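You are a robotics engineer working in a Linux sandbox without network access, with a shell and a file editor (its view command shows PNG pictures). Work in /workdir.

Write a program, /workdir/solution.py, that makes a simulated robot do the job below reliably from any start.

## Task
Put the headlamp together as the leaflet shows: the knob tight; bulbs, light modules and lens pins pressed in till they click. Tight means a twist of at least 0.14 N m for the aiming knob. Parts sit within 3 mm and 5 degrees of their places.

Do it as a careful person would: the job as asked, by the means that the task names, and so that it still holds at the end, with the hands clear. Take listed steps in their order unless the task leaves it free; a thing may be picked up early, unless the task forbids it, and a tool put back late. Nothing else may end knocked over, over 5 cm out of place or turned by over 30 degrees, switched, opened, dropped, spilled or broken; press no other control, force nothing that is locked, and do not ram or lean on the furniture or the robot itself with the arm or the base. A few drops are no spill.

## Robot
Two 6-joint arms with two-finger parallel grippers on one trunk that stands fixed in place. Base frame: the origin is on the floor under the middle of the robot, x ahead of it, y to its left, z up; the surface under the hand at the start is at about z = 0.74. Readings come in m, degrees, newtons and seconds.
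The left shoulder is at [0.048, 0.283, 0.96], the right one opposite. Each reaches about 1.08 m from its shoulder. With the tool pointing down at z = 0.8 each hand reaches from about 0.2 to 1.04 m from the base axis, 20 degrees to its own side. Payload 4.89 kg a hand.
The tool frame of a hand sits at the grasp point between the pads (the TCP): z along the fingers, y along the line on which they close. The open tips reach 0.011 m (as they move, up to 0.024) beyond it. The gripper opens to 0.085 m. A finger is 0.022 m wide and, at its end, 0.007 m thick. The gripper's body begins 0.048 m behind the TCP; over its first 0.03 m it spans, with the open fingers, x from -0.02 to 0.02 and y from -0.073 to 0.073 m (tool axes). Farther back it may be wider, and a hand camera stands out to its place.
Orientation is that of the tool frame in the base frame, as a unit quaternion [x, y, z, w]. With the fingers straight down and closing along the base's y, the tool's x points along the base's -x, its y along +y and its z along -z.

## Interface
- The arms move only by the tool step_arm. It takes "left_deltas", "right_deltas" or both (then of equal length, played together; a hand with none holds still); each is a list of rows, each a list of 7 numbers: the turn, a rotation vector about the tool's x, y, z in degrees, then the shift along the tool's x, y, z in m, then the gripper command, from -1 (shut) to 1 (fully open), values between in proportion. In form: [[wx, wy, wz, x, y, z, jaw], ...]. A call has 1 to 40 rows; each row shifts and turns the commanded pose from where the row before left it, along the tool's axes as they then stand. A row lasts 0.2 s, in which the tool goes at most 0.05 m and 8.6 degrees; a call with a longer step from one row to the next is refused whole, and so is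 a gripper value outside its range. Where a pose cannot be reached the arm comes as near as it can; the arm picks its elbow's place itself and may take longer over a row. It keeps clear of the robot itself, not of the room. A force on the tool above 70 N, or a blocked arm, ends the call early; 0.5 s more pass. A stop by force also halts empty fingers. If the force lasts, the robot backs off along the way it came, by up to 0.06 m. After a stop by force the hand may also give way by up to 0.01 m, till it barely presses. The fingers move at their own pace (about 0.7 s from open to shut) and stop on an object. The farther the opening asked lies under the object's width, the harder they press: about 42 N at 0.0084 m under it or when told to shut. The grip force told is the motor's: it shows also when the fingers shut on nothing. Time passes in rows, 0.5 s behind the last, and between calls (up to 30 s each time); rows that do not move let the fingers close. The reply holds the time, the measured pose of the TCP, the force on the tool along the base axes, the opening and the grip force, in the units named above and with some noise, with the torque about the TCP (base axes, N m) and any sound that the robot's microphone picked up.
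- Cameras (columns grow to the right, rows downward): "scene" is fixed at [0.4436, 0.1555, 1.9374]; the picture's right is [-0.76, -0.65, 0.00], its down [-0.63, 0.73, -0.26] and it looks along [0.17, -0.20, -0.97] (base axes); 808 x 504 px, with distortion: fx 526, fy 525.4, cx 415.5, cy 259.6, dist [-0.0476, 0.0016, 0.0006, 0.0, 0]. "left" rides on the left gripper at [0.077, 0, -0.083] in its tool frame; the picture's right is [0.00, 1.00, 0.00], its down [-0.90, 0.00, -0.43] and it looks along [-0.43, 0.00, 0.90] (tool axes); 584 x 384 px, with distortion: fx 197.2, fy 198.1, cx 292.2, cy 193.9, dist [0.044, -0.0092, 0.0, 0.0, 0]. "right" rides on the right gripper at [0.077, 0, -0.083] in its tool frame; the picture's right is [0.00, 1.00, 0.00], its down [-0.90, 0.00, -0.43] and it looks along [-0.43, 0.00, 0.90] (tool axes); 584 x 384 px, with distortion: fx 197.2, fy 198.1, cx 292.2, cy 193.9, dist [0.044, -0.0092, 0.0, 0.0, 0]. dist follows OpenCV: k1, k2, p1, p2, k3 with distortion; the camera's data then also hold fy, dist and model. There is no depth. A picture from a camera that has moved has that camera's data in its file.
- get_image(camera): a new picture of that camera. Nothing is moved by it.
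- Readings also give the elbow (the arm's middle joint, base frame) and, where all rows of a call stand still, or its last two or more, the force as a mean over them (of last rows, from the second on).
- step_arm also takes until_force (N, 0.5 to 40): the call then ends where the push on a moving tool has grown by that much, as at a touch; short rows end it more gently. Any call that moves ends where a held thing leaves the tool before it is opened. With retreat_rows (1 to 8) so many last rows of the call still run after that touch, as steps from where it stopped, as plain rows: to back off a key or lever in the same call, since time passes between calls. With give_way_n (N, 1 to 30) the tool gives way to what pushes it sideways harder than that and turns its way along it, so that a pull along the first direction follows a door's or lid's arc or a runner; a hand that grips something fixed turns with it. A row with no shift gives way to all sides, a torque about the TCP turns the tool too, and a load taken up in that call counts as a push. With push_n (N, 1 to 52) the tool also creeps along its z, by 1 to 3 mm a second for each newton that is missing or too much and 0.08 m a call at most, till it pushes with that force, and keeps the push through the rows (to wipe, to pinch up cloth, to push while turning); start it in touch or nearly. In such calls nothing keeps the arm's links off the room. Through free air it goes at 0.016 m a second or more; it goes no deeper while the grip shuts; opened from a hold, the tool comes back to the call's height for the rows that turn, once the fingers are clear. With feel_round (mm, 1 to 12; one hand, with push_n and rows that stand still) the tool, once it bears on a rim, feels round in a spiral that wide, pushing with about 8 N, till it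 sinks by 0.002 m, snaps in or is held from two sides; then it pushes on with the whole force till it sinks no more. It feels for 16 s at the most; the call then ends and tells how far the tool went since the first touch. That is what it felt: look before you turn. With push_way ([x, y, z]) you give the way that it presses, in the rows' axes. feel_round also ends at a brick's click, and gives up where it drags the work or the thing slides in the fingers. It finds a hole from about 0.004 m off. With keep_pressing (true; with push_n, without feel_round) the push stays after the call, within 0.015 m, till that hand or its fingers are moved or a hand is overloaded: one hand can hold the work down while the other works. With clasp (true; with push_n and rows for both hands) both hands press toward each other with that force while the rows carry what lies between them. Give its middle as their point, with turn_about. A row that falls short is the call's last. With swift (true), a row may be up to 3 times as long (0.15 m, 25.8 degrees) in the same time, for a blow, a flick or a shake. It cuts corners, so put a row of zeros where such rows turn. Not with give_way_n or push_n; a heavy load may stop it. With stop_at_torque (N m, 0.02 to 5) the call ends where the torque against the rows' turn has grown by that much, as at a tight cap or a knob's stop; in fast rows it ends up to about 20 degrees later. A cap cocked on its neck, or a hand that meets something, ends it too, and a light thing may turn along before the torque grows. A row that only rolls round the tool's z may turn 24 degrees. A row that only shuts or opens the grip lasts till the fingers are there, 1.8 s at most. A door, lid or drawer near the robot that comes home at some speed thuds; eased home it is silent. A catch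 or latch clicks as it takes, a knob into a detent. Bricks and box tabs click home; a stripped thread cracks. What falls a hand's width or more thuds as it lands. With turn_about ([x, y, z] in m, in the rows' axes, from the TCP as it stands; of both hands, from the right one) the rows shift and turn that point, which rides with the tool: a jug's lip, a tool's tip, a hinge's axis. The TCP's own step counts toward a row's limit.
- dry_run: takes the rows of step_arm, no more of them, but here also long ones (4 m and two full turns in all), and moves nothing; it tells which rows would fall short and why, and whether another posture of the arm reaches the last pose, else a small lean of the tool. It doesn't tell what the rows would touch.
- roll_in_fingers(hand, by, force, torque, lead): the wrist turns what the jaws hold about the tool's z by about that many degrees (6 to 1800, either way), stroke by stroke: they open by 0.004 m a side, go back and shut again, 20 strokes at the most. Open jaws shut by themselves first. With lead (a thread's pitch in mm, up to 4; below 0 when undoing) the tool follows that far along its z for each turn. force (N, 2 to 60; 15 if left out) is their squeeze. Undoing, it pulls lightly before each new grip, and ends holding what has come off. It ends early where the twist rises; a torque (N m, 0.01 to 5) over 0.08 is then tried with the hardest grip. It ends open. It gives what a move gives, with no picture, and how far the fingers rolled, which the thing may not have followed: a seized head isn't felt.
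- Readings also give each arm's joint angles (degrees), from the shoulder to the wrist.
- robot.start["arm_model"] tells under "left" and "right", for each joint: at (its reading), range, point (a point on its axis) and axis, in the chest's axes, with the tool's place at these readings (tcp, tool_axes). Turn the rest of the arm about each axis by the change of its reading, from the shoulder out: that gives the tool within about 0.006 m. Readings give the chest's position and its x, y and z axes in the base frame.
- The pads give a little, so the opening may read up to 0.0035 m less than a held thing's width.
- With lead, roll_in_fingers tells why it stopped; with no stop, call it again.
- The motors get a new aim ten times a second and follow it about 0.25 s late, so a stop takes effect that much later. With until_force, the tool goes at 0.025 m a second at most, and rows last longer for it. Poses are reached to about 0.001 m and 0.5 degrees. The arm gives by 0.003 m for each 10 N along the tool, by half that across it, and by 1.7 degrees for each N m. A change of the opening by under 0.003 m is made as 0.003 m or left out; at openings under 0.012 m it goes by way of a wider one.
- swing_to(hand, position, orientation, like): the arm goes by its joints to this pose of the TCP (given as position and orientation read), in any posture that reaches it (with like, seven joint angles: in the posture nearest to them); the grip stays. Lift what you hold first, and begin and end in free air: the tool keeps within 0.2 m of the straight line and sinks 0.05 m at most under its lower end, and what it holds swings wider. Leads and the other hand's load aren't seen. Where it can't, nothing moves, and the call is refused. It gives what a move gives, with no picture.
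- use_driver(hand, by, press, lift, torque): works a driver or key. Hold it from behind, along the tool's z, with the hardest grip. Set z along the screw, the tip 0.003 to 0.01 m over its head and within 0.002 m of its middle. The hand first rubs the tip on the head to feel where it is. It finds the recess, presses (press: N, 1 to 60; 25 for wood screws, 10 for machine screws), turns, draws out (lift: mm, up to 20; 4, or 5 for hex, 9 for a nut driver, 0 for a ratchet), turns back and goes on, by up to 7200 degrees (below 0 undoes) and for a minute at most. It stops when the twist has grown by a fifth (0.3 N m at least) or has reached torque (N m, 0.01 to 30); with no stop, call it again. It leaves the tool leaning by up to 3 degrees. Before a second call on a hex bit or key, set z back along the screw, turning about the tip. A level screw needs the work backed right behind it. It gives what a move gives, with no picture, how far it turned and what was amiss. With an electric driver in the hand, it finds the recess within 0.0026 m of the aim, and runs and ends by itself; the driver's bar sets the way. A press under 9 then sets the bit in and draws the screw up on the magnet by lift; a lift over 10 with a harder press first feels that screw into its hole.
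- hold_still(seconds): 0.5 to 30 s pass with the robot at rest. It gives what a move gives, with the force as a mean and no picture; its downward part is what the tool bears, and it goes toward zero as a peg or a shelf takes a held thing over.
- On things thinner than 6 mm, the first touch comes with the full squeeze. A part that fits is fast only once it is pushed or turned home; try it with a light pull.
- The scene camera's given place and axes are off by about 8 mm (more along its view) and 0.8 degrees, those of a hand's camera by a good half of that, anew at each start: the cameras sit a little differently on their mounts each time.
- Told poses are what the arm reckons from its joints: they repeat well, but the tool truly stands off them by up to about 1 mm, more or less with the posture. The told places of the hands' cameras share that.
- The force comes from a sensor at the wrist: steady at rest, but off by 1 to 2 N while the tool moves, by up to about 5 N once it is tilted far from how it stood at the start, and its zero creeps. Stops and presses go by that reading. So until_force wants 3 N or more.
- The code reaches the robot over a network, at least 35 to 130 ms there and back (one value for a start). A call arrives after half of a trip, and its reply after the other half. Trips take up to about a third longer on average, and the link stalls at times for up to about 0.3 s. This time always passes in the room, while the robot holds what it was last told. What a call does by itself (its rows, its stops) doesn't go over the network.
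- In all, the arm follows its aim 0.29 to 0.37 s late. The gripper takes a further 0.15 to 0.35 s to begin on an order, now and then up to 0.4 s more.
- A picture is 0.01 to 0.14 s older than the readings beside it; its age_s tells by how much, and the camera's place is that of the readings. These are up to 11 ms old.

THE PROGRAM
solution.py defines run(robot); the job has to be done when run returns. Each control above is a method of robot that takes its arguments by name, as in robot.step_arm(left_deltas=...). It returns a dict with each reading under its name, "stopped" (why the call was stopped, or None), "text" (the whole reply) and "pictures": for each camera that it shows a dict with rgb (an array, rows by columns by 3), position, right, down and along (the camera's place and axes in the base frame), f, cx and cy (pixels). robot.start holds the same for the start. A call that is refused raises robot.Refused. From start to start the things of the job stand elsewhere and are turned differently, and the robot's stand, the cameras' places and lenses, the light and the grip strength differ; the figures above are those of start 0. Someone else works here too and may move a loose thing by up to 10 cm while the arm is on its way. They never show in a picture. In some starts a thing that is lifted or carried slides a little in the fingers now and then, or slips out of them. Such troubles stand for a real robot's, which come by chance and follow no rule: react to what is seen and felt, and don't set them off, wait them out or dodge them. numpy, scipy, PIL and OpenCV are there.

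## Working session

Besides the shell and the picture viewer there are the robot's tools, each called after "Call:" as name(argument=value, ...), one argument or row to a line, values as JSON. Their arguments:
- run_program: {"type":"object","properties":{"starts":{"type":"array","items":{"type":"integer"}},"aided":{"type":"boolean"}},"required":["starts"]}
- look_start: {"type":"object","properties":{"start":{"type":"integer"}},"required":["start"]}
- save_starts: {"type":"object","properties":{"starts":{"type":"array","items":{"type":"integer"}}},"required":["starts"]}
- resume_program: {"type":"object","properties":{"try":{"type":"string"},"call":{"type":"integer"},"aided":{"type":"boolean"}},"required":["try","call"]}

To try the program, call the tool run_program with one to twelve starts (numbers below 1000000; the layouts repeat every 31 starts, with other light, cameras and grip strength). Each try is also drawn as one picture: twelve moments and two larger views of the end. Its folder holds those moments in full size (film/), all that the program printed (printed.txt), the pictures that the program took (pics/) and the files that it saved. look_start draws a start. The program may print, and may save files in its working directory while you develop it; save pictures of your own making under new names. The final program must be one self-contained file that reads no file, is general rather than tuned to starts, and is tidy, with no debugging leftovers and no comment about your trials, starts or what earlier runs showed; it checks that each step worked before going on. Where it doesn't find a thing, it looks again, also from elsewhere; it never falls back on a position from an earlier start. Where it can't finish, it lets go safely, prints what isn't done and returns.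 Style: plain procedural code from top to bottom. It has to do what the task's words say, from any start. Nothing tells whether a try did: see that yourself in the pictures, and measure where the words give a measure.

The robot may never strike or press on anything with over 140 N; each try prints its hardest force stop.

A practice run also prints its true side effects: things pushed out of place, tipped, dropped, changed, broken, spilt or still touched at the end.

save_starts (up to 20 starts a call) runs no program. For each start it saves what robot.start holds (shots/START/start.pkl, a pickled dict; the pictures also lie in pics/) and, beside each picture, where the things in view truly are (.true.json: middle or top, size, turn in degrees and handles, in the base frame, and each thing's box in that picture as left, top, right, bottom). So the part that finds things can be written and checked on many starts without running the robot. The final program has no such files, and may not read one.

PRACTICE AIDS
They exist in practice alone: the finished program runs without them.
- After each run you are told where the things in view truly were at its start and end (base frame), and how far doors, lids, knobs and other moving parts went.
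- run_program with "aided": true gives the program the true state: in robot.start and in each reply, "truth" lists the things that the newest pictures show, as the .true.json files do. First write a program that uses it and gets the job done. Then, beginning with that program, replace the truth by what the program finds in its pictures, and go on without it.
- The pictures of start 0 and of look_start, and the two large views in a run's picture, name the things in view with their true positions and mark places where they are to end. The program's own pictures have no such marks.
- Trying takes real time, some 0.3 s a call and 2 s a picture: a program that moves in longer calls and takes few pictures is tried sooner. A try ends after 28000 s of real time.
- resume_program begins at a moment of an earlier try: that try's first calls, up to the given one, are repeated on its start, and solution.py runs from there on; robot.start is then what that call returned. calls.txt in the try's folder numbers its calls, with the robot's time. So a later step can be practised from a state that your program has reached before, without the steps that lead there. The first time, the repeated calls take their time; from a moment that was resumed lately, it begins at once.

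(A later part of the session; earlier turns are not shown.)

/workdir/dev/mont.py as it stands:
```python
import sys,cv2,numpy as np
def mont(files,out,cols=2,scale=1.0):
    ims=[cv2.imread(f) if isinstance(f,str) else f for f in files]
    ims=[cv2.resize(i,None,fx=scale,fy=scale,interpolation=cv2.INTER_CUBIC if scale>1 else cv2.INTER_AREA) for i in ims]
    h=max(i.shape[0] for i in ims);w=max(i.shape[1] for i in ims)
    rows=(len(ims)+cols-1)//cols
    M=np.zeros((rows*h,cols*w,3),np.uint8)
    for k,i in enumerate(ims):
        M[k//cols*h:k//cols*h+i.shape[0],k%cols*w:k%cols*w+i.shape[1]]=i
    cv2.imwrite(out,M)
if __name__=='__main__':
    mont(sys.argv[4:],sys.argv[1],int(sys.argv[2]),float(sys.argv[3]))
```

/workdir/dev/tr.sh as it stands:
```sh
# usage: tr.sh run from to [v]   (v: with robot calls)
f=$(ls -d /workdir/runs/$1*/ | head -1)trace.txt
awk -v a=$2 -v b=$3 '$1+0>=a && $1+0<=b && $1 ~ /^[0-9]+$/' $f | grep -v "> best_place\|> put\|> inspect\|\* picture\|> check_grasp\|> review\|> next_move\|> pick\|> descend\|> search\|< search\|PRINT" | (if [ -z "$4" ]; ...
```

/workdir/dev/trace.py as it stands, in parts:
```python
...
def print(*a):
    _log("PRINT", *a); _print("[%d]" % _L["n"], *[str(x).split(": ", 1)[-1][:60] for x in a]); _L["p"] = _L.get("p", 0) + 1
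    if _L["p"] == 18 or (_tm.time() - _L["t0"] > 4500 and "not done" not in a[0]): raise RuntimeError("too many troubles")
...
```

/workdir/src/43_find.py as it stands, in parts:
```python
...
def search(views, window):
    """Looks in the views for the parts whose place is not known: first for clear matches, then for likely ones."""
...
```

```bash
cd /workdir; W=210 bash dev/tr.sh 019_start24 940 1030 v | grep -v "settle" | awk 'NR>0' | cut -c1-200 | head -120
```

```text
940 . r 1 -> [-221. -324.5 98.6] lean 60.0 w22.5 F [ 2.5 1.1 -1.7] 
941 . r 13 -> [-199.2 -311.7 91.1] lean 0.3 w31.2 F [ 0.4 -1.2 0. ] 
943 . r 1 -> [-201.3 -312.8 89.9] lean 0.2 w31.2 F [ 1.1 -0.3 0. ] 
944 . r 1 -> [-200.7 -312.1 90. ] lean 0.4 w31.2 F [ 0.1 -0.4 -0.3] 
945 . r 1 -> [-200.5 -312.1 91.2] lean 0.0 w31.5 F [ 0.4 -1.1 -0.2] 
946 . r {'n': 15, 'until_force': 4.5} -> [-201.3 -312.7 47.3] lean 0.0 w31.2 F [ 0.3 -1.2 0.7] 
946 < descend False -1.1
947 . r 1 -> [-200. -312.3 48.5] lean 0.0 w31.5 F [ 1. -0.4 -0.2] 
948 . r 1 -> [-201.7 -311.9 48.6] lean 0.0 w31.5 F [ 1.2 -0.6 -0.3] 
949 . r 1 -> [-201.1 -312.7 47.5] lean 0.0 w31.2 F [ 0.4 -0.8 0.3] 
950 . r 1 -> [-201. -312.7 47.6] lean 0.0 w15.9 F [ 0.3 -0.7 0.4] 
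951 . r {'n': 4, 'until_force': 25} -> [-200.3 -312.3 59.9] lean 0.0 w15.9 F [ 0.5 -0.6 -0.9] 
951 < pick lens pin#15 [-205.8 -312.2 19. ] t0 y0 s0.63 <err [ -28.1 -144.3 11. ] tilt 90>
951 < best_place [76. 70. 63.] t0 y0 final True tool [81. 70. 92.4] t180 y180
952 . r 4 -> [-200.8 -312.4 94.9] lean 0.0 w15.9 F [ 0.7 -0.1 -1.2] 
953 . r 19 -> [ 81.3 70.4 151.2] lean 0.1 w15.9 F [ 0. -0.3 0.2] 
954 . r 3 -> [ 80.6 69.5 138.4] lean 0.5 w15.9 F [ 0.3 -0.2 -0.5] 
955 . r 1 -> [ 81.4 70. 138.4] lean 0.1 w15.9 F [ 0.7 -0.4 -0.7] 
956 . r {'n': 19, 'until_force': 4.5} -> [ 80.5 69.6 105.9] lean 0.1 w15.9 F [0.4 0. 0.3] TOUCH's line, as far along as the tool got
956 < descend True 13.4
957 . r {'n': 3, 'push_n': 5} -> [ 80.5 69.7 105.5] lean 0.2 w15.9 F [ 0.8 -2.6 3.7] 
958 . r {'n': 3, 'push_n': 5} -> [ 80.5 69.6 105.4] lean 0.0 w15.9 F [ 0.7 -2.2 3.7] 
959 . r {'n': 3, 'push_n': 5} -> [ 80.4 69.6 105.5] lean 0.3 w15.9 F [-0.3 -0.4 4.3] 
960 . r {'n': 3, 'push_n': 5} -> [ 80.6 69.6 105.5] lean 0.4 w15.9 F [-2.5 -1.1 4.1] 
961 . r {'n': 3, 'push_n': 5} -> [ 80.5 69.9 105.4] lean 0.0 w15.9 F [-0.3 -2.8 3.7] 
962 . r {'n': 3, 'push_n': 5} -> [ 80.3 69.8 105.4] lean 0.3 w15.9 F [ 2. -2. 5.7] 
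963 . r {'n': 3, 'push_n': 5} -> [ 80.6 69.5 105.3] lean 0.4 w15.9 F [-2.1 1.5 5.9] 
964 . r {'n': 3, 'push_n': 5} -> [ 80.8 69.8 105.2] lean 0.4 w15.9 F [-3.2 -2. 6.2] 
965 . r {'n': 3, 'push_n': 5} -> [ 81. 70.1 105.1] lean 0.3 w15.9 F [-1.3 -5.6 4.2] 
966 . r {'n': 3, 'push_n': 5} -> [ 80.6 69.8 105.1] lean 0.4 w15.9 F [ 2.4 -1.6 5.5] 
967 . r {'n': 3, 'push_n': 5} -> [ 80.6 69.5 105.3] lean 0.5 w15.9 F [0.9 3.4 5.2] 
968 . r {'n': 3, 'push_n': 5} -> [ 81.4 70. 104.9] lean 0.5 w15.9 F [-4. -1.8 6.4] 
969 . r {'n': 3, 'push_n': 5} -> [ 81.2 70.3 104.9] lean 0.3 w15.9 F [-1.5 -4.7 3.9] 
970 . r {'n': 3, 'push_n': 5} -> [ 80.1 69.8 105. ] lean 0.5 w15.9 F [ 4.8 -0.6 5.2] 
971 . r {'n': 3, 'push_n': 5} -> [ 80.5 69.3 104.9] lean 0.7 w15.9 F [0.2 4.8 5.4] 
972 . r {'n': 3, 'push_n': 5} -> [ 81.6 69.9 104.8] lean 0.5 w15.9 F [-3.4 -2.4 4.6] 
973 . r 4 -> [ 82.7 70. 115.1] lean 0.3 w15.9 F [ 0.5 -0.8 -1.3] 
973 ! put the lens pin stopped 12.3 mm over its place
973 < best_place [76. 70. 63.] t0 y0 final True tool [81. 70. 92.4] t180 y180
974 . r 4 -> [ 83. 70.3 152.4] lean 0.4 w15.9 F [ 1.1 -0.7 -0.9] 
975 . r 1 -> [ 81. 69.3 152.5] lean 0.3 w15.9 F [ 1. 0.3 -1.2] 
976 . r 3 -> [ 81.2 71.1 138.8] lean 0.4 w15.9 F [-0.3 -1. 0.9] 
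977 . r 1 -> [ 81. 69.7 139.1] lean 0.3 w15.9 F [0.3 0.2 0.1] 
978 . r {'n': 19, 'until_force': 4.5} -> [ 80.9 70.3 106. ] lean 0.2 w15.9 F [-0.3 -0.7 0.7] TOUCH's line, as far along as the tool got
978 < descend True 13.5
979 . r {'n': 3, 'push_n': 5} -> [ 81. 70.2 105.6] lean 0.1 w15.9 F [ 0.7 -3.7 3.6] 
980 . r {'n': 3, 'push_n': 5} -> [ 80.8 70.2 105.5] lean 0.4 w15.9 F [ 2.6 -2.5 3.5] 
981 . r {'n': 3, 'push_n': 5} -> [ 80.8 70. 105.5] lean 0.4 w15.9 F [ 1.4 -0.6 5.6] 
982 . r {'n': 3, 'push_n': 5} -> [ 81.2 70.1 105.2] lean 0.3 w15.9 F [-0.7 -1.3 3.9] 
983 . r {'n': 3, 'push_n': 5} -> [ 81.1 70.4 105.1] lean 0.0 w15.9 F [-0.2 -3.7 3.8] 
984 . r {'n': 3, 'push_n': 5} -> [ 80.9 70.3 105.1] lean 0.3 w15.9 F [ 2.4 -3. 5.6] 
985 . r {'n': 3, 'push_n': 5} -> [ 80.9 70.1 105. ] lean 0.4 w15.9 F [ 1.7 -0.7 5.7] 
986 . r {'n': 3, 'push_n': 5} -> [ 81.4 70.2 104.9] lean 0.4 w15.9 F [-2.8 -2.2 5.8] 
987 . r {'n': 3, 'push_n': 5} -> [ 81.1 70.6 104.9] lean 0.3 w15.9 F [ 0.8 -5.3 5.6] 
988 . r {'n': 3, 'push_n': 5} -> [ 80.4 70.1 105.1] lean 0.5 w15.9 F [ 6.2 -0.9 5.3] 
989 . r {'n': 3, 'push_n': 5} -> [ 80.7 69.8 105. ] lean 0.5 w15.9 F [1.5 1.8 5.1] 
990 . r {'n': 3, 'push_n': 5} -> [ 81.4 70. 105. ] lean 0.4 w15.9 F [-2.3 -1.8 4.4] 
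991 . r {'n': 3, 'push_n': 5} -> [ 81.3 70.5 105. ] lean 0.4 w15.9 F [-0.9 -5.6 4.3] 
992 . r {'n': 3, 'push_n': 5} -> [ 80.2 70.1 105.1] lean 0.5 w15.9 F [ 6. -1.5 4.6] 
993 . r {'n': 3, 'push_n': 5} -> [ 80.8 69.4 104.7] lean 0.6 w15.6 F [0.4 4. 5.1] 
994 . r {'n': 3, 'push_n': 5} -> [ 81.7 70.1 104.6] lean 0.5 w15.6 F [-4.4 -2.7 5.2] 
995 . r 4 -> [ 83.1 70.6 114.8] lean 0.3 w15.6 F [ 1.1 -0.4 -1.4] 
995 ! put the lens pin stopped 12.1 mm over its place
995 > set_down 
995 < best_place [-205. -220. 19.] t0 y0 final False tool [-200. -220. 48.4] t180 y180
996 . r 4 -> [ 82.9 70.6 153.3] lean 0.3 w15.6 F [ 0.3 -0.3 -0.7] 
997 . r 16 -> [-201. -218.9 94.7] lean 0.2 w15.6 F [ 0.9 -0.9 -0.4] 
998 . r 3 -> [-200.6 -219.8 82. ] lean 0.1 w15.6 F [ 0.4 -0.6 0.8] 
999 . r 1 -> [-200.6 -219.9 81.2] lean 0.2 w15.6 F [0.2 0.1 0.6] 
1000 . r 1 -> [-198.8 -220.4 82.2] lean 0.5 w15.6 F [ 1.1 -0.4 0.1] 
1001 . r 1 -> [-200.6 -219.8 82.1] lean 0.1 w15.6 F [ 1.4 -0.6 0.1] 
1002 . r {'n': 16, 'until_force': 4.5} -> [-199.8 -220.6 47.5] lean 0.1 w15.6 F [ 1. -0.3 0. ] TOUCH's line, as far along as the tool got
1002 < descend True -1.0
1003 . r 1 -> [-199.7 -220.6 47.5] lean 0.2 w22.5 F [ 1.3 -0.8 0. ] 
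1004 . r 6 -> [-199.8 -220.5 92.3] lean 0.2 w22.5 F [ 0.5 -0.9 -1.1] 
1004 < put False lens pin#15 [-205. -220. 19.] t0 y0 s0.63 <err [-27.3 -52.1 11. ] tilt 90>
1005 . r 8 -> [-134.8 -435.6 89.1] lean 0.1 w85.2 F [0.2 0. 0. ] 
1007 . r 7 -> [-192.6 -436.1 107.1] lean 34.8 w85.2 F [ 3.3 -0.3 0.2] 
1008 < review lens pin#16 [-192. -436.5 6.8] t76 y2 s0.64 <err [ -14.3 -268.6 -1.2] tilt 90>
1008 < next_move lens pin cost 7.3 right g[-15.6 0. 30.1] lean -15.0 w16 tool [-166.5 -438.2 29. ] t119 y179; targets [0. 3.2 3.2 3.2]
1009 . r 15 -> [-165.7 -438.2 77.5] lean 61.4 w28.5 F [-1.3 1.3 0.4] 
1010 . r 1 -> [-167.3 -437.8 71.1] lean 61.4 w28.5 F [-1. 0.9 -0.2] 
1012 . r 1 -> [-166.8 -438.8 71.3] lean 60.9 w28.5 F [-0.7 1.4 -0.8] 
1013 . r 1 -> [-166.7 -438.8 71.2] lean 61.3 w28.5 F [-0.2 0.6 0.2] 
1014 . r {'n': 15, 'until_force': 4.5} -> [-166.7 -437.8 29.3] lean 61.3 w28.5 F [-1.4 0.8 0.4] 
1014 < descend False 0.2
1015 . r 1 -> [-167. -439.1 29.6] lean 61.3 w28.5 F [-0.9 1. -0.3] 
1016 . r 1 -> [-166.5 -437.6 28.6] lean 61.3 w28.5 F [-1.2 0.8 -0.3] 
1017 . r 1 -> [-166.1 -438.7 29.6] lean 61.3 w28.5 F [-0.6 1.1 -0.5] 
1018 . r 1 -> [-166.1 -438.7 29.6] lean 61.3 w15.6 F [-0.7 1.1 -0.6] 
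1019 . r {'n': 4, 'until_force': 25} -> [-166.9 -439.2 41.1] lean 61.3 w15.6 F [-0.4 1.4 -0.6] 
1019 < pick lens pin#16 [-192.2 -436.5 6.9] t76 y2 s0.64 <err [ -14.5 -268.5 -1.1] tilt 90>
1019 < best_place [-205. -358. 19.] t0 y0 final False tool [-220.4 -360.7 49.1] t165 y10
1020 . r 4 -> [-167. -438.9 77.4] lean 61.3 w15.6 F [-1.5 1.2 -1.3] 
1021 . r 13 -> [-220.7 -360.5 96.4] lean 15.1 w15.6 F [ 1.7 -1.4 0.1] 
1022 . r 3 -> [-220.5 -360.6 81.3] lean 15.2 w15.6 F [ 0.8 -0.5 0.1] 
1023 . r {'n': 16, 'until_force': 4.5} -> [-220.5 -361.1 62.2] lean 14.5 w15.6 F [ 1.2 -0.3 -0.1] TOUCH's line, as far along as the tool got
1023 < descend True 13.1
1024 . r {'n': 2, 'push_n': 6, 'feel_round': 3} -> [-217.2 -361.4 56.6] lean 15.2 w15.6 F [ 1.5 -0.6 -0.4] it sank and bears again, or is held from two sides; 
1025 . r 4 -> [-217. -361.5 73.8] lean 15.2 w15.6 F [ 1. -1.2 -0.3] 
1025 ! put the lens pin stopped 7.5 mm over its place
1025 < best_place [-205. -312. 19.] t0 y0 final False tool [-218.5 -319.8 49.1] t165 y30
1026 . r 4 -> [-217.2 -361.3 95.9] lean 15.2 w15.6 F [ 0.9 -0.7 -0.8] 
1027 . r 5 -> [-218.8 -319.9 94.9] lean 14.9 w15.6 F [ 0.9 -0.4 -0.5] 
1028 . r 3 -> [-218.7 -320. 81.9] lean 14.9 w15.6 F [ 1.2 -0.6 -0.1] 
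1029 . r {'n': 16, 'until_force': 4.5} -> [-217.7 -319.7 56.4] lean 15.0 w15.6 F [ 1. -0.2 0.6] TOUCH's line, as far along as the tool got
1029 < descend True 7.3
1030 . r {'n': 2, 'push_n': 6, 'feel_round': 4} -> [-215.5 -317.4 50.4] lean 15.8 w15.6 F [ 0.2 -0.6 -0.2] it sank and bears again, or is held from two sides; 
```

```bash
cd /workdir; for r in 018_start6 018_start14; do echo == $r; n=$(grep "do_step lens pin" runs/$r/trace.txt | head -1 | awk '{print $1}'); W=260 bash dev/tr.sh $r $n 2000 v | grep -A3 "descend True" | grep -v "^--" | grep "descend\|feel\|push\|put" | head -24; done
```

```text
== 018_start6
714 < descend True 0.4
716 < put False lens pin#15 [-205. -220. 19.] t0 y0 s0.64 <err [-122.8 -50.1 13. ] tilt 76>
734 < descend True 22.2
735 . l {'n': 2, 'push_n': 6, 'feel_round': 3} -> [ 80.8 69. 101. ] lean 0.4 w15.9 F [0.4 0.2 1.2] it sank and bears again, or is held from two sides; 
736 . l {'n': 8, 'push_n': 16} -> [80.9 69. 93.9] lean 0.4 w15.9 F [-1.7 1.8 14.5] heard: snap
789 < descend True 0.4
791 < put False lens pin#18 [-205. -220. 19.] t0 y0 s0.62 <err [-122.8 -50.1 13. ] tilt 76>
802 < descend True 23.0
803 . r {'n': 2, 'push_n': 6, 'feel_round': 3} -> [ 79.8 -70.1 107.4] lean 0.5 w15.7 F [0.1 0.2 1.5] it sank and bears again, or is held from two sides; 
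804 ! put the lens pin stopped 15.0 mm over its place
809 < descend True 15.7
810 . r {'n': 2, 'push_n': 6, 'feel_round': 4} -> [ 80.5 -69.3 107.4] lean 1.0 w15.7 F [-0.2 -0.6 0.3] it sank and bears again, or is held from two sides; 
811 ! put the lens pin stopped 15.0 mm over its place
816 < descend True -1.2
818 < put False lens pin#18 [-170. -95. 12.4] t50 y180 s0.62 <err [-87.8 74.9 6.4] tilt 76>
835 < descend True 0.6
837 < put False lens pin#18 [-205. -220. 19.] t0 y0 s0.73 <err [-122.8 -50.1 13. ] tilt 76>
855 < descend True 15.2
856 . r {'n': 2, 'push_n': 6, 'feel_round': 3} -> [ 79.4 -70.8 107.1] lean 0.7 w15.7 F [-1.8 0.9 0.1] it sank and bears again, or is held from two sides; 
857 ! put the lens pin stopped 14.7 mm over its place
864 < descend True 15.3
865 . r {'n': 2, 'push_n': 6, 'feel_round': 4} -> [ 80.8 -71. 107.1] lean 1.0 w15.7 F [-0.6 1.8 1. ] it sank and bears again, or is held from two sides; 
866 ! put the lens pin stopped 14.7 mm over its place
873 < descend True -1.5
== 018_start14
625 < descend True 0.5
627 < put False lens pin#15 [-170. 130. 8.] t90 y180 s0.60 <err [1.7 1.8 0. ] tilt 90>
646 < descend True -0.3
648 < put False lens pin#15 [-205. -220. 19.] t0 y0 s0.64 <err [-0.2 -0.2 1. ] tilt 0>
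663 < descend True 15.1
664 . r {'n': 2, 'push_n': 6, 'feel_round': 3} -> [ 80.5 70.4 101.3] lean 1.0 w15.5 F [-0.4 0.2 0.8] it sank and bears again, or is held from two sides; 
665 . r {'n': 8, 'push_n': 16} -> [80.5 70.2 95. ] lean 0.9 w15.5 F [-4.2 -1.7 15.8] heard: snap
684 < descend True 0.0
686 < put False lens pin#16 [-170. 130. 8.] t90 y180 s0.66 <err [ 1.7 -2.2 0. ] tilt 90>
708 < descend True 6.0
709 . r {'n': 2, 'push_n': 6, 'feel_round': 3} -> [-191.7 -221. 45.9] lean 29.2 w16.0 F [6.6 4.2 4. ] 
721 < descend True 15.4
722 . r {'n': 2, 'push_n': 6, 'feel_round': 3} -> [ 77.3 -69.3 106.2] lean 1.6 w15.5 F [ 7.5 -4.4 6.8] 
723 ! put the lens pin stopped 13.7 mm over its place
727 < descend True 21.6
728 . r {'n': 2, 'push_n': 6, 'feel_round': 4} -> [ 78.3 -71.6 103.8] lean 1.0 w15.5 F [0.7 0.7 0.3] it sank and bears again, or is held from two sides; 
729 . r {'n': 8, 'push_n': 16} -> [ 78.8 -71.5 100.3] lean 1.1 w15.5 F [-3.6 -0.5 16.3] 
730 . r {'n': 8, 'push_n': 28} -> [ 80.1 -71.1 97.5] lean 1.2 w15.5 F [ 0.8 1. 28.4] 
745 < descend True 1.4
773 < descend True 2.1
775 < put False lens pin#17 [-170. 130. 8.] t90 y180 s0.53 <err [-6.3 -0.2 2. ] tilt 76>
796 < descend True -0.1
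798 < put False lens pin#17 [-205. -220. 19.] t0 y0 s0.71 <err [ 0.8 -1.2 1. ] tilt 0>
816 < descend True 22.6
```

```bash
cd /workdir; W=170 bash dev/tr.sh 019_start24 1085 1280 v | grep "descend True\|push_n\|put \|heard" | cut -c1-130 | sed 's/{.n.: 3, .push_n.: 5} -> //' | head -100
```

```text
1089 < descend True -0.1
1091 < put False lens pin#17 [-205. -312. 19.] t0 y0 s0.67 <err [-0.6 0. 1. ] tilt 0>
1107 < descend True 13.1
1108 . r [ 81.2 70.1 103.3] lean 0.3 w15.9 F [2.6 0.9 1.8] 
1109 . r {'n': 8, 'push_n': 16} -> [81. 69.9 92.7] lean 0.2 w15.9 F [-0.4 -0.4 10. ] heard: snap
1111 < put True lens pin#17 [76. 70. 63.] t0 y0 s0.67 <err [ 0.2 -1.6 0. ] tilt 1>
1130 < descend True 0.6
1132 < put False lens pin#18 [-170. 260. 26.] t90 y90 s0.61 <err [ 3.7 -1.1 0. ] tilt 90>
1147 < descend True -0.1
1149 < put False lens pin#18 [-205. -266. 19.] t0 y0 s0.63 <err [-0.5 0. 0. ] tilt 0>
1162 < descend True 13.5
1163 . r [ 81.2 -69.9 105.6] lean 0.6 w15.9 F [-0.5 -0.2 5.4] 
1164 . r [ 81. -70. 105.6] lean 0.5 w15.9 F [0.9 0.7 5.4] 
1165 . r [ 81. -70.4 105.5] lean 0.1 w15.9 F [-0.1 2.3 5.8] 
1166 . r [ 81.2 -70.3 105.5] lean 0.3 w15.9 F [-1.5 1.3 6.2] 
1167 . r [ 81.1 -69.9 105.5] lean 0.5 w15.9 F [ 0.3 -2. 3.9] 
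1168 . r [ 81. -70.1 105.5] lean 0.4 w15.9 F [1.5 0.4 3.9] 
1169 . r [ 81.1 -70.4 105.5] lean 0.1 w15.9 F [-0.3 2.7 6.3] 
1170 . r [ 81.7 -70.1 105.6] lean 0.4 w15.9 F [-4.2 1. 6.9] 
1171 . r [ 81.4 -69.8 105.6] lean 0.5 w15.9 F [-0.4 -2. 3.9] 
1172 . r [ 80.8 -70.1 105.5] lean 0.6 w15.9 F [ 4.3 -0.4 3.3] 
1173 . r [ 81.2 -70.6 105.5] lean 0.1 w15.9 F [-0.3 4.6 4.4] 
1174 . r [ 81.7 -70.1 105.4] lean 0.5 w15.9 F [-3.1 1.1 4.2] 
1175 . r [ 81.5 -69.6 104.1] lean 0.5 w15.9 F [-0.1 -2.3 3.1] 
1176 . r [ 80.7 -70.2 103.3] lean 0.5 w15.9 F [5. 1.1 2.2] 
1177 . r {'n': 8, 'push_n': 16} -> [ 80.7 -69.9 98.4] lean 0.6 w15.9 F [ 2.9 0.1 15.1] 
1178 . r {'n': 8, 'push_n': 28} -> [ 81. -69.9 92.7] lean 0.4 w15.9 F [-0.2 0.2 28.3] heard: snap
1180 < put True lens pin#18 [ 76. -70. 63.] t0 y0 s0.63 <err [-0.1 -1.6 0. ] tilt 0>
1196 < descend True 15.2
1197 . r [-81.3 70.2 106.9] lean 0.4 w15.6 F [-1.4 -1.1 4.3] 
1198 . r [-81.3 70.2 106.9] lean 0.4 w15.6 F [-1.4 -0.7 5.3] 
1199 . r [-81.2 70. 106.9] lean 0.6 w15.6 F [-2.7 0.6 5.5] 
1200 . r [-81.1 70.3 106.9] lean 0.5 w15.6 F [-3.3 -2.1 6.1] 
1201 . r [-81.3 70.4 106.8] lean 0.3 w15.6 F [-0.7 -2.9 4.5] 
1202 . r [-81.4 70.1 106.8] lean 0.3 w15.6 F [ 0.8 -0.6 4.2] 
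1203 . r [-81.2 70. 106.5] lean 0.6 w15.6 F [-2.7 0.9 7. ] 
1204 . r [-80.9 70. 106.5] lean 0.6 w15.6 F [-3.7 0.5 6.2] 
1205 . r [-81.2 70.5 106.5] lean 0.3 w15.6 F [-0.1 -3.7 4.5] 
1206 . r [-81.5 70.1 106.4] lean 0.5 w15.6 F [ 0.7 -0.1 5.6] 
1207 . r [-81.3 69.4 106.1] lean 0.8 w15.6 F [-0.8 3.9 7. ] 
1208 . r [-81. 69.8 106.1] lean 0.6 w15.6 F [-4.7 0.2 6. ] 
1209 . r [-81.1 70.5 106.2] lean 0.3 w15.6 F [-0.5 -6.1 3. ] 
1210 . r [-81.8 70.1 106. ] lean 0.6 w15.6 F [ 4.5 -1.9 2.4] 
1211 . r [-81.2 69.2 105.9] lean 0.9 w15.6 F [-0.6 5. 6.7] 
1212 . r [-80.3 69.7 106. ] lean 0.6 w15.6 F [-5.1 -0.1 6.1] 
1213 ! put the lens pin stopped 13.5 mm over its place
1218 < descend True 14.4
1219 . r [-80.7 70.5 106.7] lean 0.5 w15.6 F [1.3 0.3 5.7] 
1220 . r [-80.7 70.5 106.6] lean 0.5 w15.6 F [1.8 0.3 6. ] 
1221 . r [-80.6 70.3 106.5] lean 0.2 w15.6 F [0.4 2. 6.4] 
1222 . r [-80.6 70.3 106.2] lean 0.5 w15.6 F [-0.2 0. 5.1] 
1223 . r [-80.7 70.6 106.2] lean 0.7 w15.6 F [ 1. -2.3 4.7] 
1224 . r [-81.1 70.2 106.1] lean 0.5 w15.6 F [4. 0.5 5.3] 
1225 . r [-80.9 70. 106.1] lean 0.2 w15.6 F [1. 2.6 6.1] 
1226 . r [-80.6 70. 106.1] lean 0.1 w15.6 F [-1.4 1.9 7.1] 
1227 . r [-80.7 70.5 106. ] lean 0.5 w15.6 F [ 0.7 -2.2 4.6] 
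1228 . r [-81.1 70.3 106. ] lean 0.5 w15.6 F [ 4.5 -0.6 4.9] 
1229 . r [-80.8 69.8 106. ] lean 0.3 w15.6 F [-0.6 4.4 5.6] 
1230 . r [-80.5 70.1 105.8] lean 0.5 w15.6 F [-3.9 1.7 7. ] 
1231 . r [-80.9 70.7 105.8] lean 0.6 w15.6 F [ 1.1 -4.1 3.6] 
1232 . r [-81.3 70.3 105.8] lean 0.5 w15.6 F [ 4.7 -0.2 4.8] 
1233 . r [-81.1 69.8 105.7] lean 0.3 w15.6 F [-1. 4.9 6.1] 
1234 . r [-80.6 70.2 105.6] lean 0.4 w15.6 F [-4.1 0.6 5.6] 
1235 ! put the lens pin stopped 13.1 mm over its place
1240 < descend True 0.2
1242 < put False lens pin#15 [-205. -266. 19.] t0 y0 s0.63 <err [-281.1 -197.6 -44. ] tilt 0>
1258 < descend True 12.9
1259 . r [-81.1 70.7 104.6] lean 0.6 w15.6 F [ 0.3 -2.1 3.9] 
1260 . r [-81.2 70.4 104.6] lean 0.7 w15.6 F [0.6 0.3 5.7] 
1261 . r [-81.1 70.5 104.6] lean 0.5 w15.6 F [-1.3 0. 7.6] 
1262 . r [-80.9 70.6 104.6] lean 0.4 w15.6 F [-2.7 -1.5 6. ] 
1263 . r [-81.1 70.7 104.6] lean 0.5 w15.6 F [ 0. -2.7 4.8] 
1264 . r [-81.3 70.6 104.6] lean 0.8 w15.6 F [ 2.5 -1.6 4.3] 
1265 . r [-81.1 70.1 104.6] lean 0.6 w15.6 F [0.8 3.1 7. ] 
1266 . r [-80.8 70.5 104.6] lean 0.0 w15.6 F [-2.6 -1.9 5.8] 
1267 . r [-81.1 70.8 104.4] lean 0.6 w15.6 F [ 1.6 -5. 4.2] 
1268 . r [-81.4 70.5 104.4] lean 0.7 w15.6 F [ 5.4 -0.9 3. ] 
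1269 . r [-81.1 70. 104.5] lean 0.5 w15.6 F [1.5 2.5 3.6] 
1270 . r [-80.7 70.4 104.5] lean 0.0 w15.6 F [-3. -1.1 4.7] 
1271 . r [-81.2 70.5 104.3] lean 0.6 w15.6 F [ 1.4 -4.8 3.3] 
1272 . r [-81.5 70.1 104.3] lean 0.8 w15.6 F [ 4.7 -0.6 2. ] 
1273 . r [-81. 70. 104.5] lean 0.7 w15.6 F [-0.5 5.2 5.7] 
1274 . r [-80.3 70.4 102.2] lean 0.4 w15.6 F [-5.3 -0.9 1.3] 
1275 . r {'n': 8, 'push_n': 16} -> [-80.7 70.5 97.6] lean 0.2 w15.6 F [-6.9 -2.1 15.9] 
1276 . r {'n': 8, 'push_n': 28} -> [-80.8 70.5 92.5] lean 0.3 w15.6 F [-6.8 -1.1 28.8] heard: snap
1278 < put True lens pin#15 [-76. 70. 63.] t0 y0 s0.63 <err [-151.8 -1.6 0. ] tilt 1>
```

```bash
cd /workdir; for r in 018_start6 018_start14 019_start24; do grep "next_move \(mask\|clear\|amber c\|proj\|bowl\)" runs/$r/trace.txt | grep "<" | grep cost | cut -c18-150 | head -9; done; grep -n "rgb" dev/lib.py dev/rep.py dev/trace.py | cut -c1-160; grep -h "feel_round" runs/019_start24/trace.txt | cut -c18-330 | head -3
```

```text
 < next_move bowl cost 0.5 left g[-2.5  0.  21. ] lean -0.0 w58 tool [ 41.8 157.   38.9] t180 y68; targets [0]
 < next_move bowl cost 0.1 left g[ 0.  0. 21.] lean -0.0 w58 tool [119.1 376.7  38.9] t180 y73; targets [0]
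 < next_move bowl cost 0.5 left g[-2.5  0.  21. ] lean -0.0 w58 tool [-130.2  454.3   38.9] t180 y105; targets [0]
 < next_move projector lens cost 1.4 left g[-5.  -0.  13.5] lean -0.0 w58 tool [-197.5   12.2   44.8] t180 y130; targets [0]
 < next_move amber cover cost 1.4 left g[-5.  0. 20.] lean -0.0 w58 tool [-91.2 233.6  45.5] t180 y-155; targets [0]
 < next_move mask cost 1.1 left g[-35.5   0.   20. ] lean -0.0 w46.5 tool [-210.2    0.1   35.9] t180 y-90; targets [0]
 < next_move clear lens cost 0.4 right g[-80.  -70.    5.1] lean -0.0 w24 tool [  40.4 -444.9   37.4] t175 y-179; targets [0]
 < next_move bowl cost 3.1 left g[10.  0. 21.] lean -0.0 w58 tool [-12.  446.2  38.7] t180 y170; targets [0]
 < next_move bowl cost 0.3 left g[ 0.  0. 21.] lean -0.0 w58 tool [102.2 287.5  38.9] t180 y-176; targets [0]
 < next_move bowl cost 2.5 left g[-4.2  0.  25.5] lean -8.0 w58 tool [116.9 137.9  43.4] t172 y75; targets [0]
 < next_move projector lens cost 1.6 right g[-5.  -0.  13.5] lean -0.0 w58 tool [-194.5  147.4   32.7] t155 y96; targets [0]
 < next_move amber cover cost 2.1 right g[-5.  0. 20.] lean -0.0 w58 tool [-252.3  331.9   28.9] t163 y1; targets [0]
 < next_move mask cost 1.1 right g[-35.5   0.   20. ] lean -0.0 w46.5 tool [-210.2    0.1   35.9] t180 y-90; targets [0]
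 < next_move clear lens cost 0.4 right g[ 80.  -70.    5.1] lean -0.0 w24 tool [ -19.5 -428.2   30. ] t176 y86; targets [0]
 < next_move bowl cost 0.5 right g[-2.5  0.  21. ] lean -0.0 w58 tool [-239.6  191.6   38.8] t180 y113; targets [0]
 < next_move bowl cost 0.3 right g[ 0.  0. 21.] lean -0.0 w58 tool [-38.  450.4  39. ] t180 y99; targets [0]
 < next_move bowl cost 0.5 right g[-2.5  0.  21. ] lean -0.0 w58 tool [114.7 220.1  39. ] t180 y47; targets [0]
 < next_move projector lens cost 1.5 right g[-5.  -0.  13.3] lean -0.0 w58 tool [-183.3  429.6   26.7] t175 y-75; targets [0]
 < next_move amber cover cost 1.1 right g[ 2.5  0.  15.5] lean -0.0 w58 tool [-36.9 228.6  40.7] t177 y-146; targets [0]
 < next_move amber cover cost 1.1 right g[ 2.5  0.  15.5] lean -0.0 w58 tool [-167.5  225.7   40.9] t176 y-178; targets [0]
 < next_move amber cover cost 1.1 right g[ 2.5  0.  15.5] lean -0.0 w58 tool [-167.9  224.5   40.9] t175 y176; targets [0]
 < next_move amber cover cost 1.1 right g[ 2.5  0.  15.5] lean -0.0 w58 tool [-167.6  224.6   41. ] t180 y179; targets [0]
 < next_move amber cover cost 1.1 right g[ 2.5  0.  15.5] lean -0.0 w58 tool [-167.4  225.6   41. ] t180 y-177; targets [0]
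dev/lib.py:31:    return cv2.remap(v['rgb'],uv,None,cv2.INTER_CUBIC),cv2.remap(v['free'],uv,None,cv2.INTER_NEAREST)
dev/lib.py:46:    im=bgr(cv2.remap(v['rgb'],project(v,P).astype(np.float32),None,cv2.INTER_LANCZOS4),g)
dev/rep.py:14:        v=make_view(m['pic']|{'rgb':cv2.imread(_R['files'][i])[:,:,::-1]},i[1]);v['id']=i;S['reply']=keep
dev/trace.py:23:        if "rgb" in x and "K" in x: return ("VIEW", x.get("id"))
dev/trace.py:52:    _L["views"][v["id"]] = dict(pic={k: x for k, x in picture.items() if k != "rgb"}, reply={k: x for k, x in S["reply"].items() if hand and k.s
  . r {'right_deltas': 2, 'push_n': 6, 'feel_round': 3} -> [   0.2 -146.1   84.4] lean 0.5 w24.9 F [1.2 0.4 0.3] stopped in row 2 (right hand): it sank and bears again, or is held from two sides; the commanded pose is now the measured one
  . r {'right_deltas': 2, 'push_n': 6, 'feel_round': 3} -> [16.6  0.9 67.4] lean 0.9 w13.2 F [ 1.4 -0.9  0.9] stopped in row 2 (right hand): it sank and bears again, or is held from two sides; the commanded pose is now the measured one
  . r {'right_deltas': 2, 'push_n': 6, 'feel_round': 4} -> [17.1  1.  67.2] lean 0.6 w13.2 F [ 0.9 -0.5  0.8] stopped in row 2 (right hand): it sank and bears again, or is held from two sides; the commanded pose is now the measured one
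```

```bash
cd /workdir; for r in 016_start5 017_start1 017_start7 018_start5 018_start6 018_start8 018_start13 018_start14 019_start24; do python3 - $r <<'E'
import sys,re
L=open('/workdir/runs/%s/trace.txt'%sys.argv[1]).read().split('\n')
kind=None;out=[];fin=None
for i,l in enumerate(L):
    m=re.search(r'< pick ([a-z ]+)#',l)
    if m: kind=m.group(1)
    m=re.search(r'< best_place \[(.*?)\] t(\d+).*final (\w+) tool \[(.*?)\]',l)
    if m: fin=(m.group(3),int(m.group(2)),float(m.group(4).split()[2]))
    m=re.search(r'< descend (\w+) ([-\d.]+)',l)
    if m and fin and '> descend' in L[i-2] and any('best_place' in x for x in L[max(0,i-14):i]) and not any('> pick' in x for x in L[max(0,i-14):i]):
        if fin[0]=='True' or (fin[1]<3 and kind in('white bulb','amber bulb','light module','lens pin')):
            s='%s'%m.group(2)
            n=L[i+1]
            if 'feel_round' in n:
                z=float(re.search(r'-> \[(.*?)\]',n).group(1).split()[2]);s+='>%.1f%s'%(z-fin[2],'s' if 'sank' in n else '?')
            out.append((kind[:7]+('F' if fin[0]=='True' else 'h'),s))
d={}
for k,s in out: d.setdefault(k,[]).append(s)
print(sys.argv[1],'; '.join(k+' '+' '.join(v) for k,v in d.items()))
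E
done
```

```text
016_start5 knobF 3.8>0.1s
017_start1 knobF 3.4>-0.7s; white bh 10.9>1.4? 1.6; white bF 9.4>-1.6s 11.3>3.0s; amber bh 1.8
017_start7 knobF -0.4; white bh 1.1 14.1>7.7s; white bF 8.0>-1.5s
018_start5 knobF 4.2>-0.3s; white bh 11.9>-0.2s 1.6; white bF 1.1 2.0; amber bh 0.3; amber bF 1.4; light mh 0.1 -0.2 0.3; light mF 9.1>7.2s 8.4>6.4s 7.6
018_start6 knobF 4.3>-0.5s; white bh -0.3 1.1; white bF 1.2 9.7>1.0s; amber bh 1.3; amber bF 1.1; light mh 0.6 -0.8 0.1 -0.2; light mF 8.1>5.6s 8.5>7.6s 7.9 6.6; bowlF 6.4>-0.1s 0.3 0.4; projectF -0.5; amber cF 0.9; maskF -0.4; clear lF 1.3; lens pih 0.4 0.4 0.6; lens piF 22.2>8.6s 23.0>15.0s 15.7>15.0s 15.2>14.7s 15.3>14.7s
018_start8 
018_start13 knobF 4.0>-0.3s; white bh 1.2 -0.2; white bF 0.6 2.1; amber bh 1.4; amber bF 0.5; light mh 0.4 -0.1 0.2; light mF 7.2 6.9 7.4
018_start14 knobF -0.8; white bh 0.2 0.0; white bF 1.1 4.2>0.9s; amber bh 1.0; amber bF 0.8; light mh 0.4 0.3 0.5 -0.3; light mF 6.9 7.1 7.5 9.7>5.4s; bowlF 0.7 0.4 0.4; projectF 1.5; amber cF -0.2; maskF 0.1; clear lF 2.4; lens pih -0.3 6.0>-0.1? -0.1 6.3>-0.3s; lens piF 15.1>8.9s 15.4>13.8? 21.6>11.4s 22.6>9.5s 15.7>15.2s 22.1>19.8?
019_start24 knobF 3.6>-0.6s; white bh 0.3 1.3 3.1>3.1s 1.0; white bF 0.9 4.4>4.4s 4.6>4.2s 3.1; amber bh 1.3; amber bF 9.1>1.8s; light mh 0.5 0.8 0.9 11.1>1.6s; light mF 7.6 6.9 7.2 7.9; bowlF 0.2 7.2>0.2? 7.6>0.3s; projectF 3.0>1.8s; amber cF 2.9>2.8s 3.2>2.9? 2.2; maskF 0.3; clear lF 2.2; lens pih 0.0 -1.0 13.1>7.5s 7.3>1.3s -0.1 -0.1 0.2; lens piF 13.4 13.5 13.1 13.5 15.2 14.4 12.9
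```

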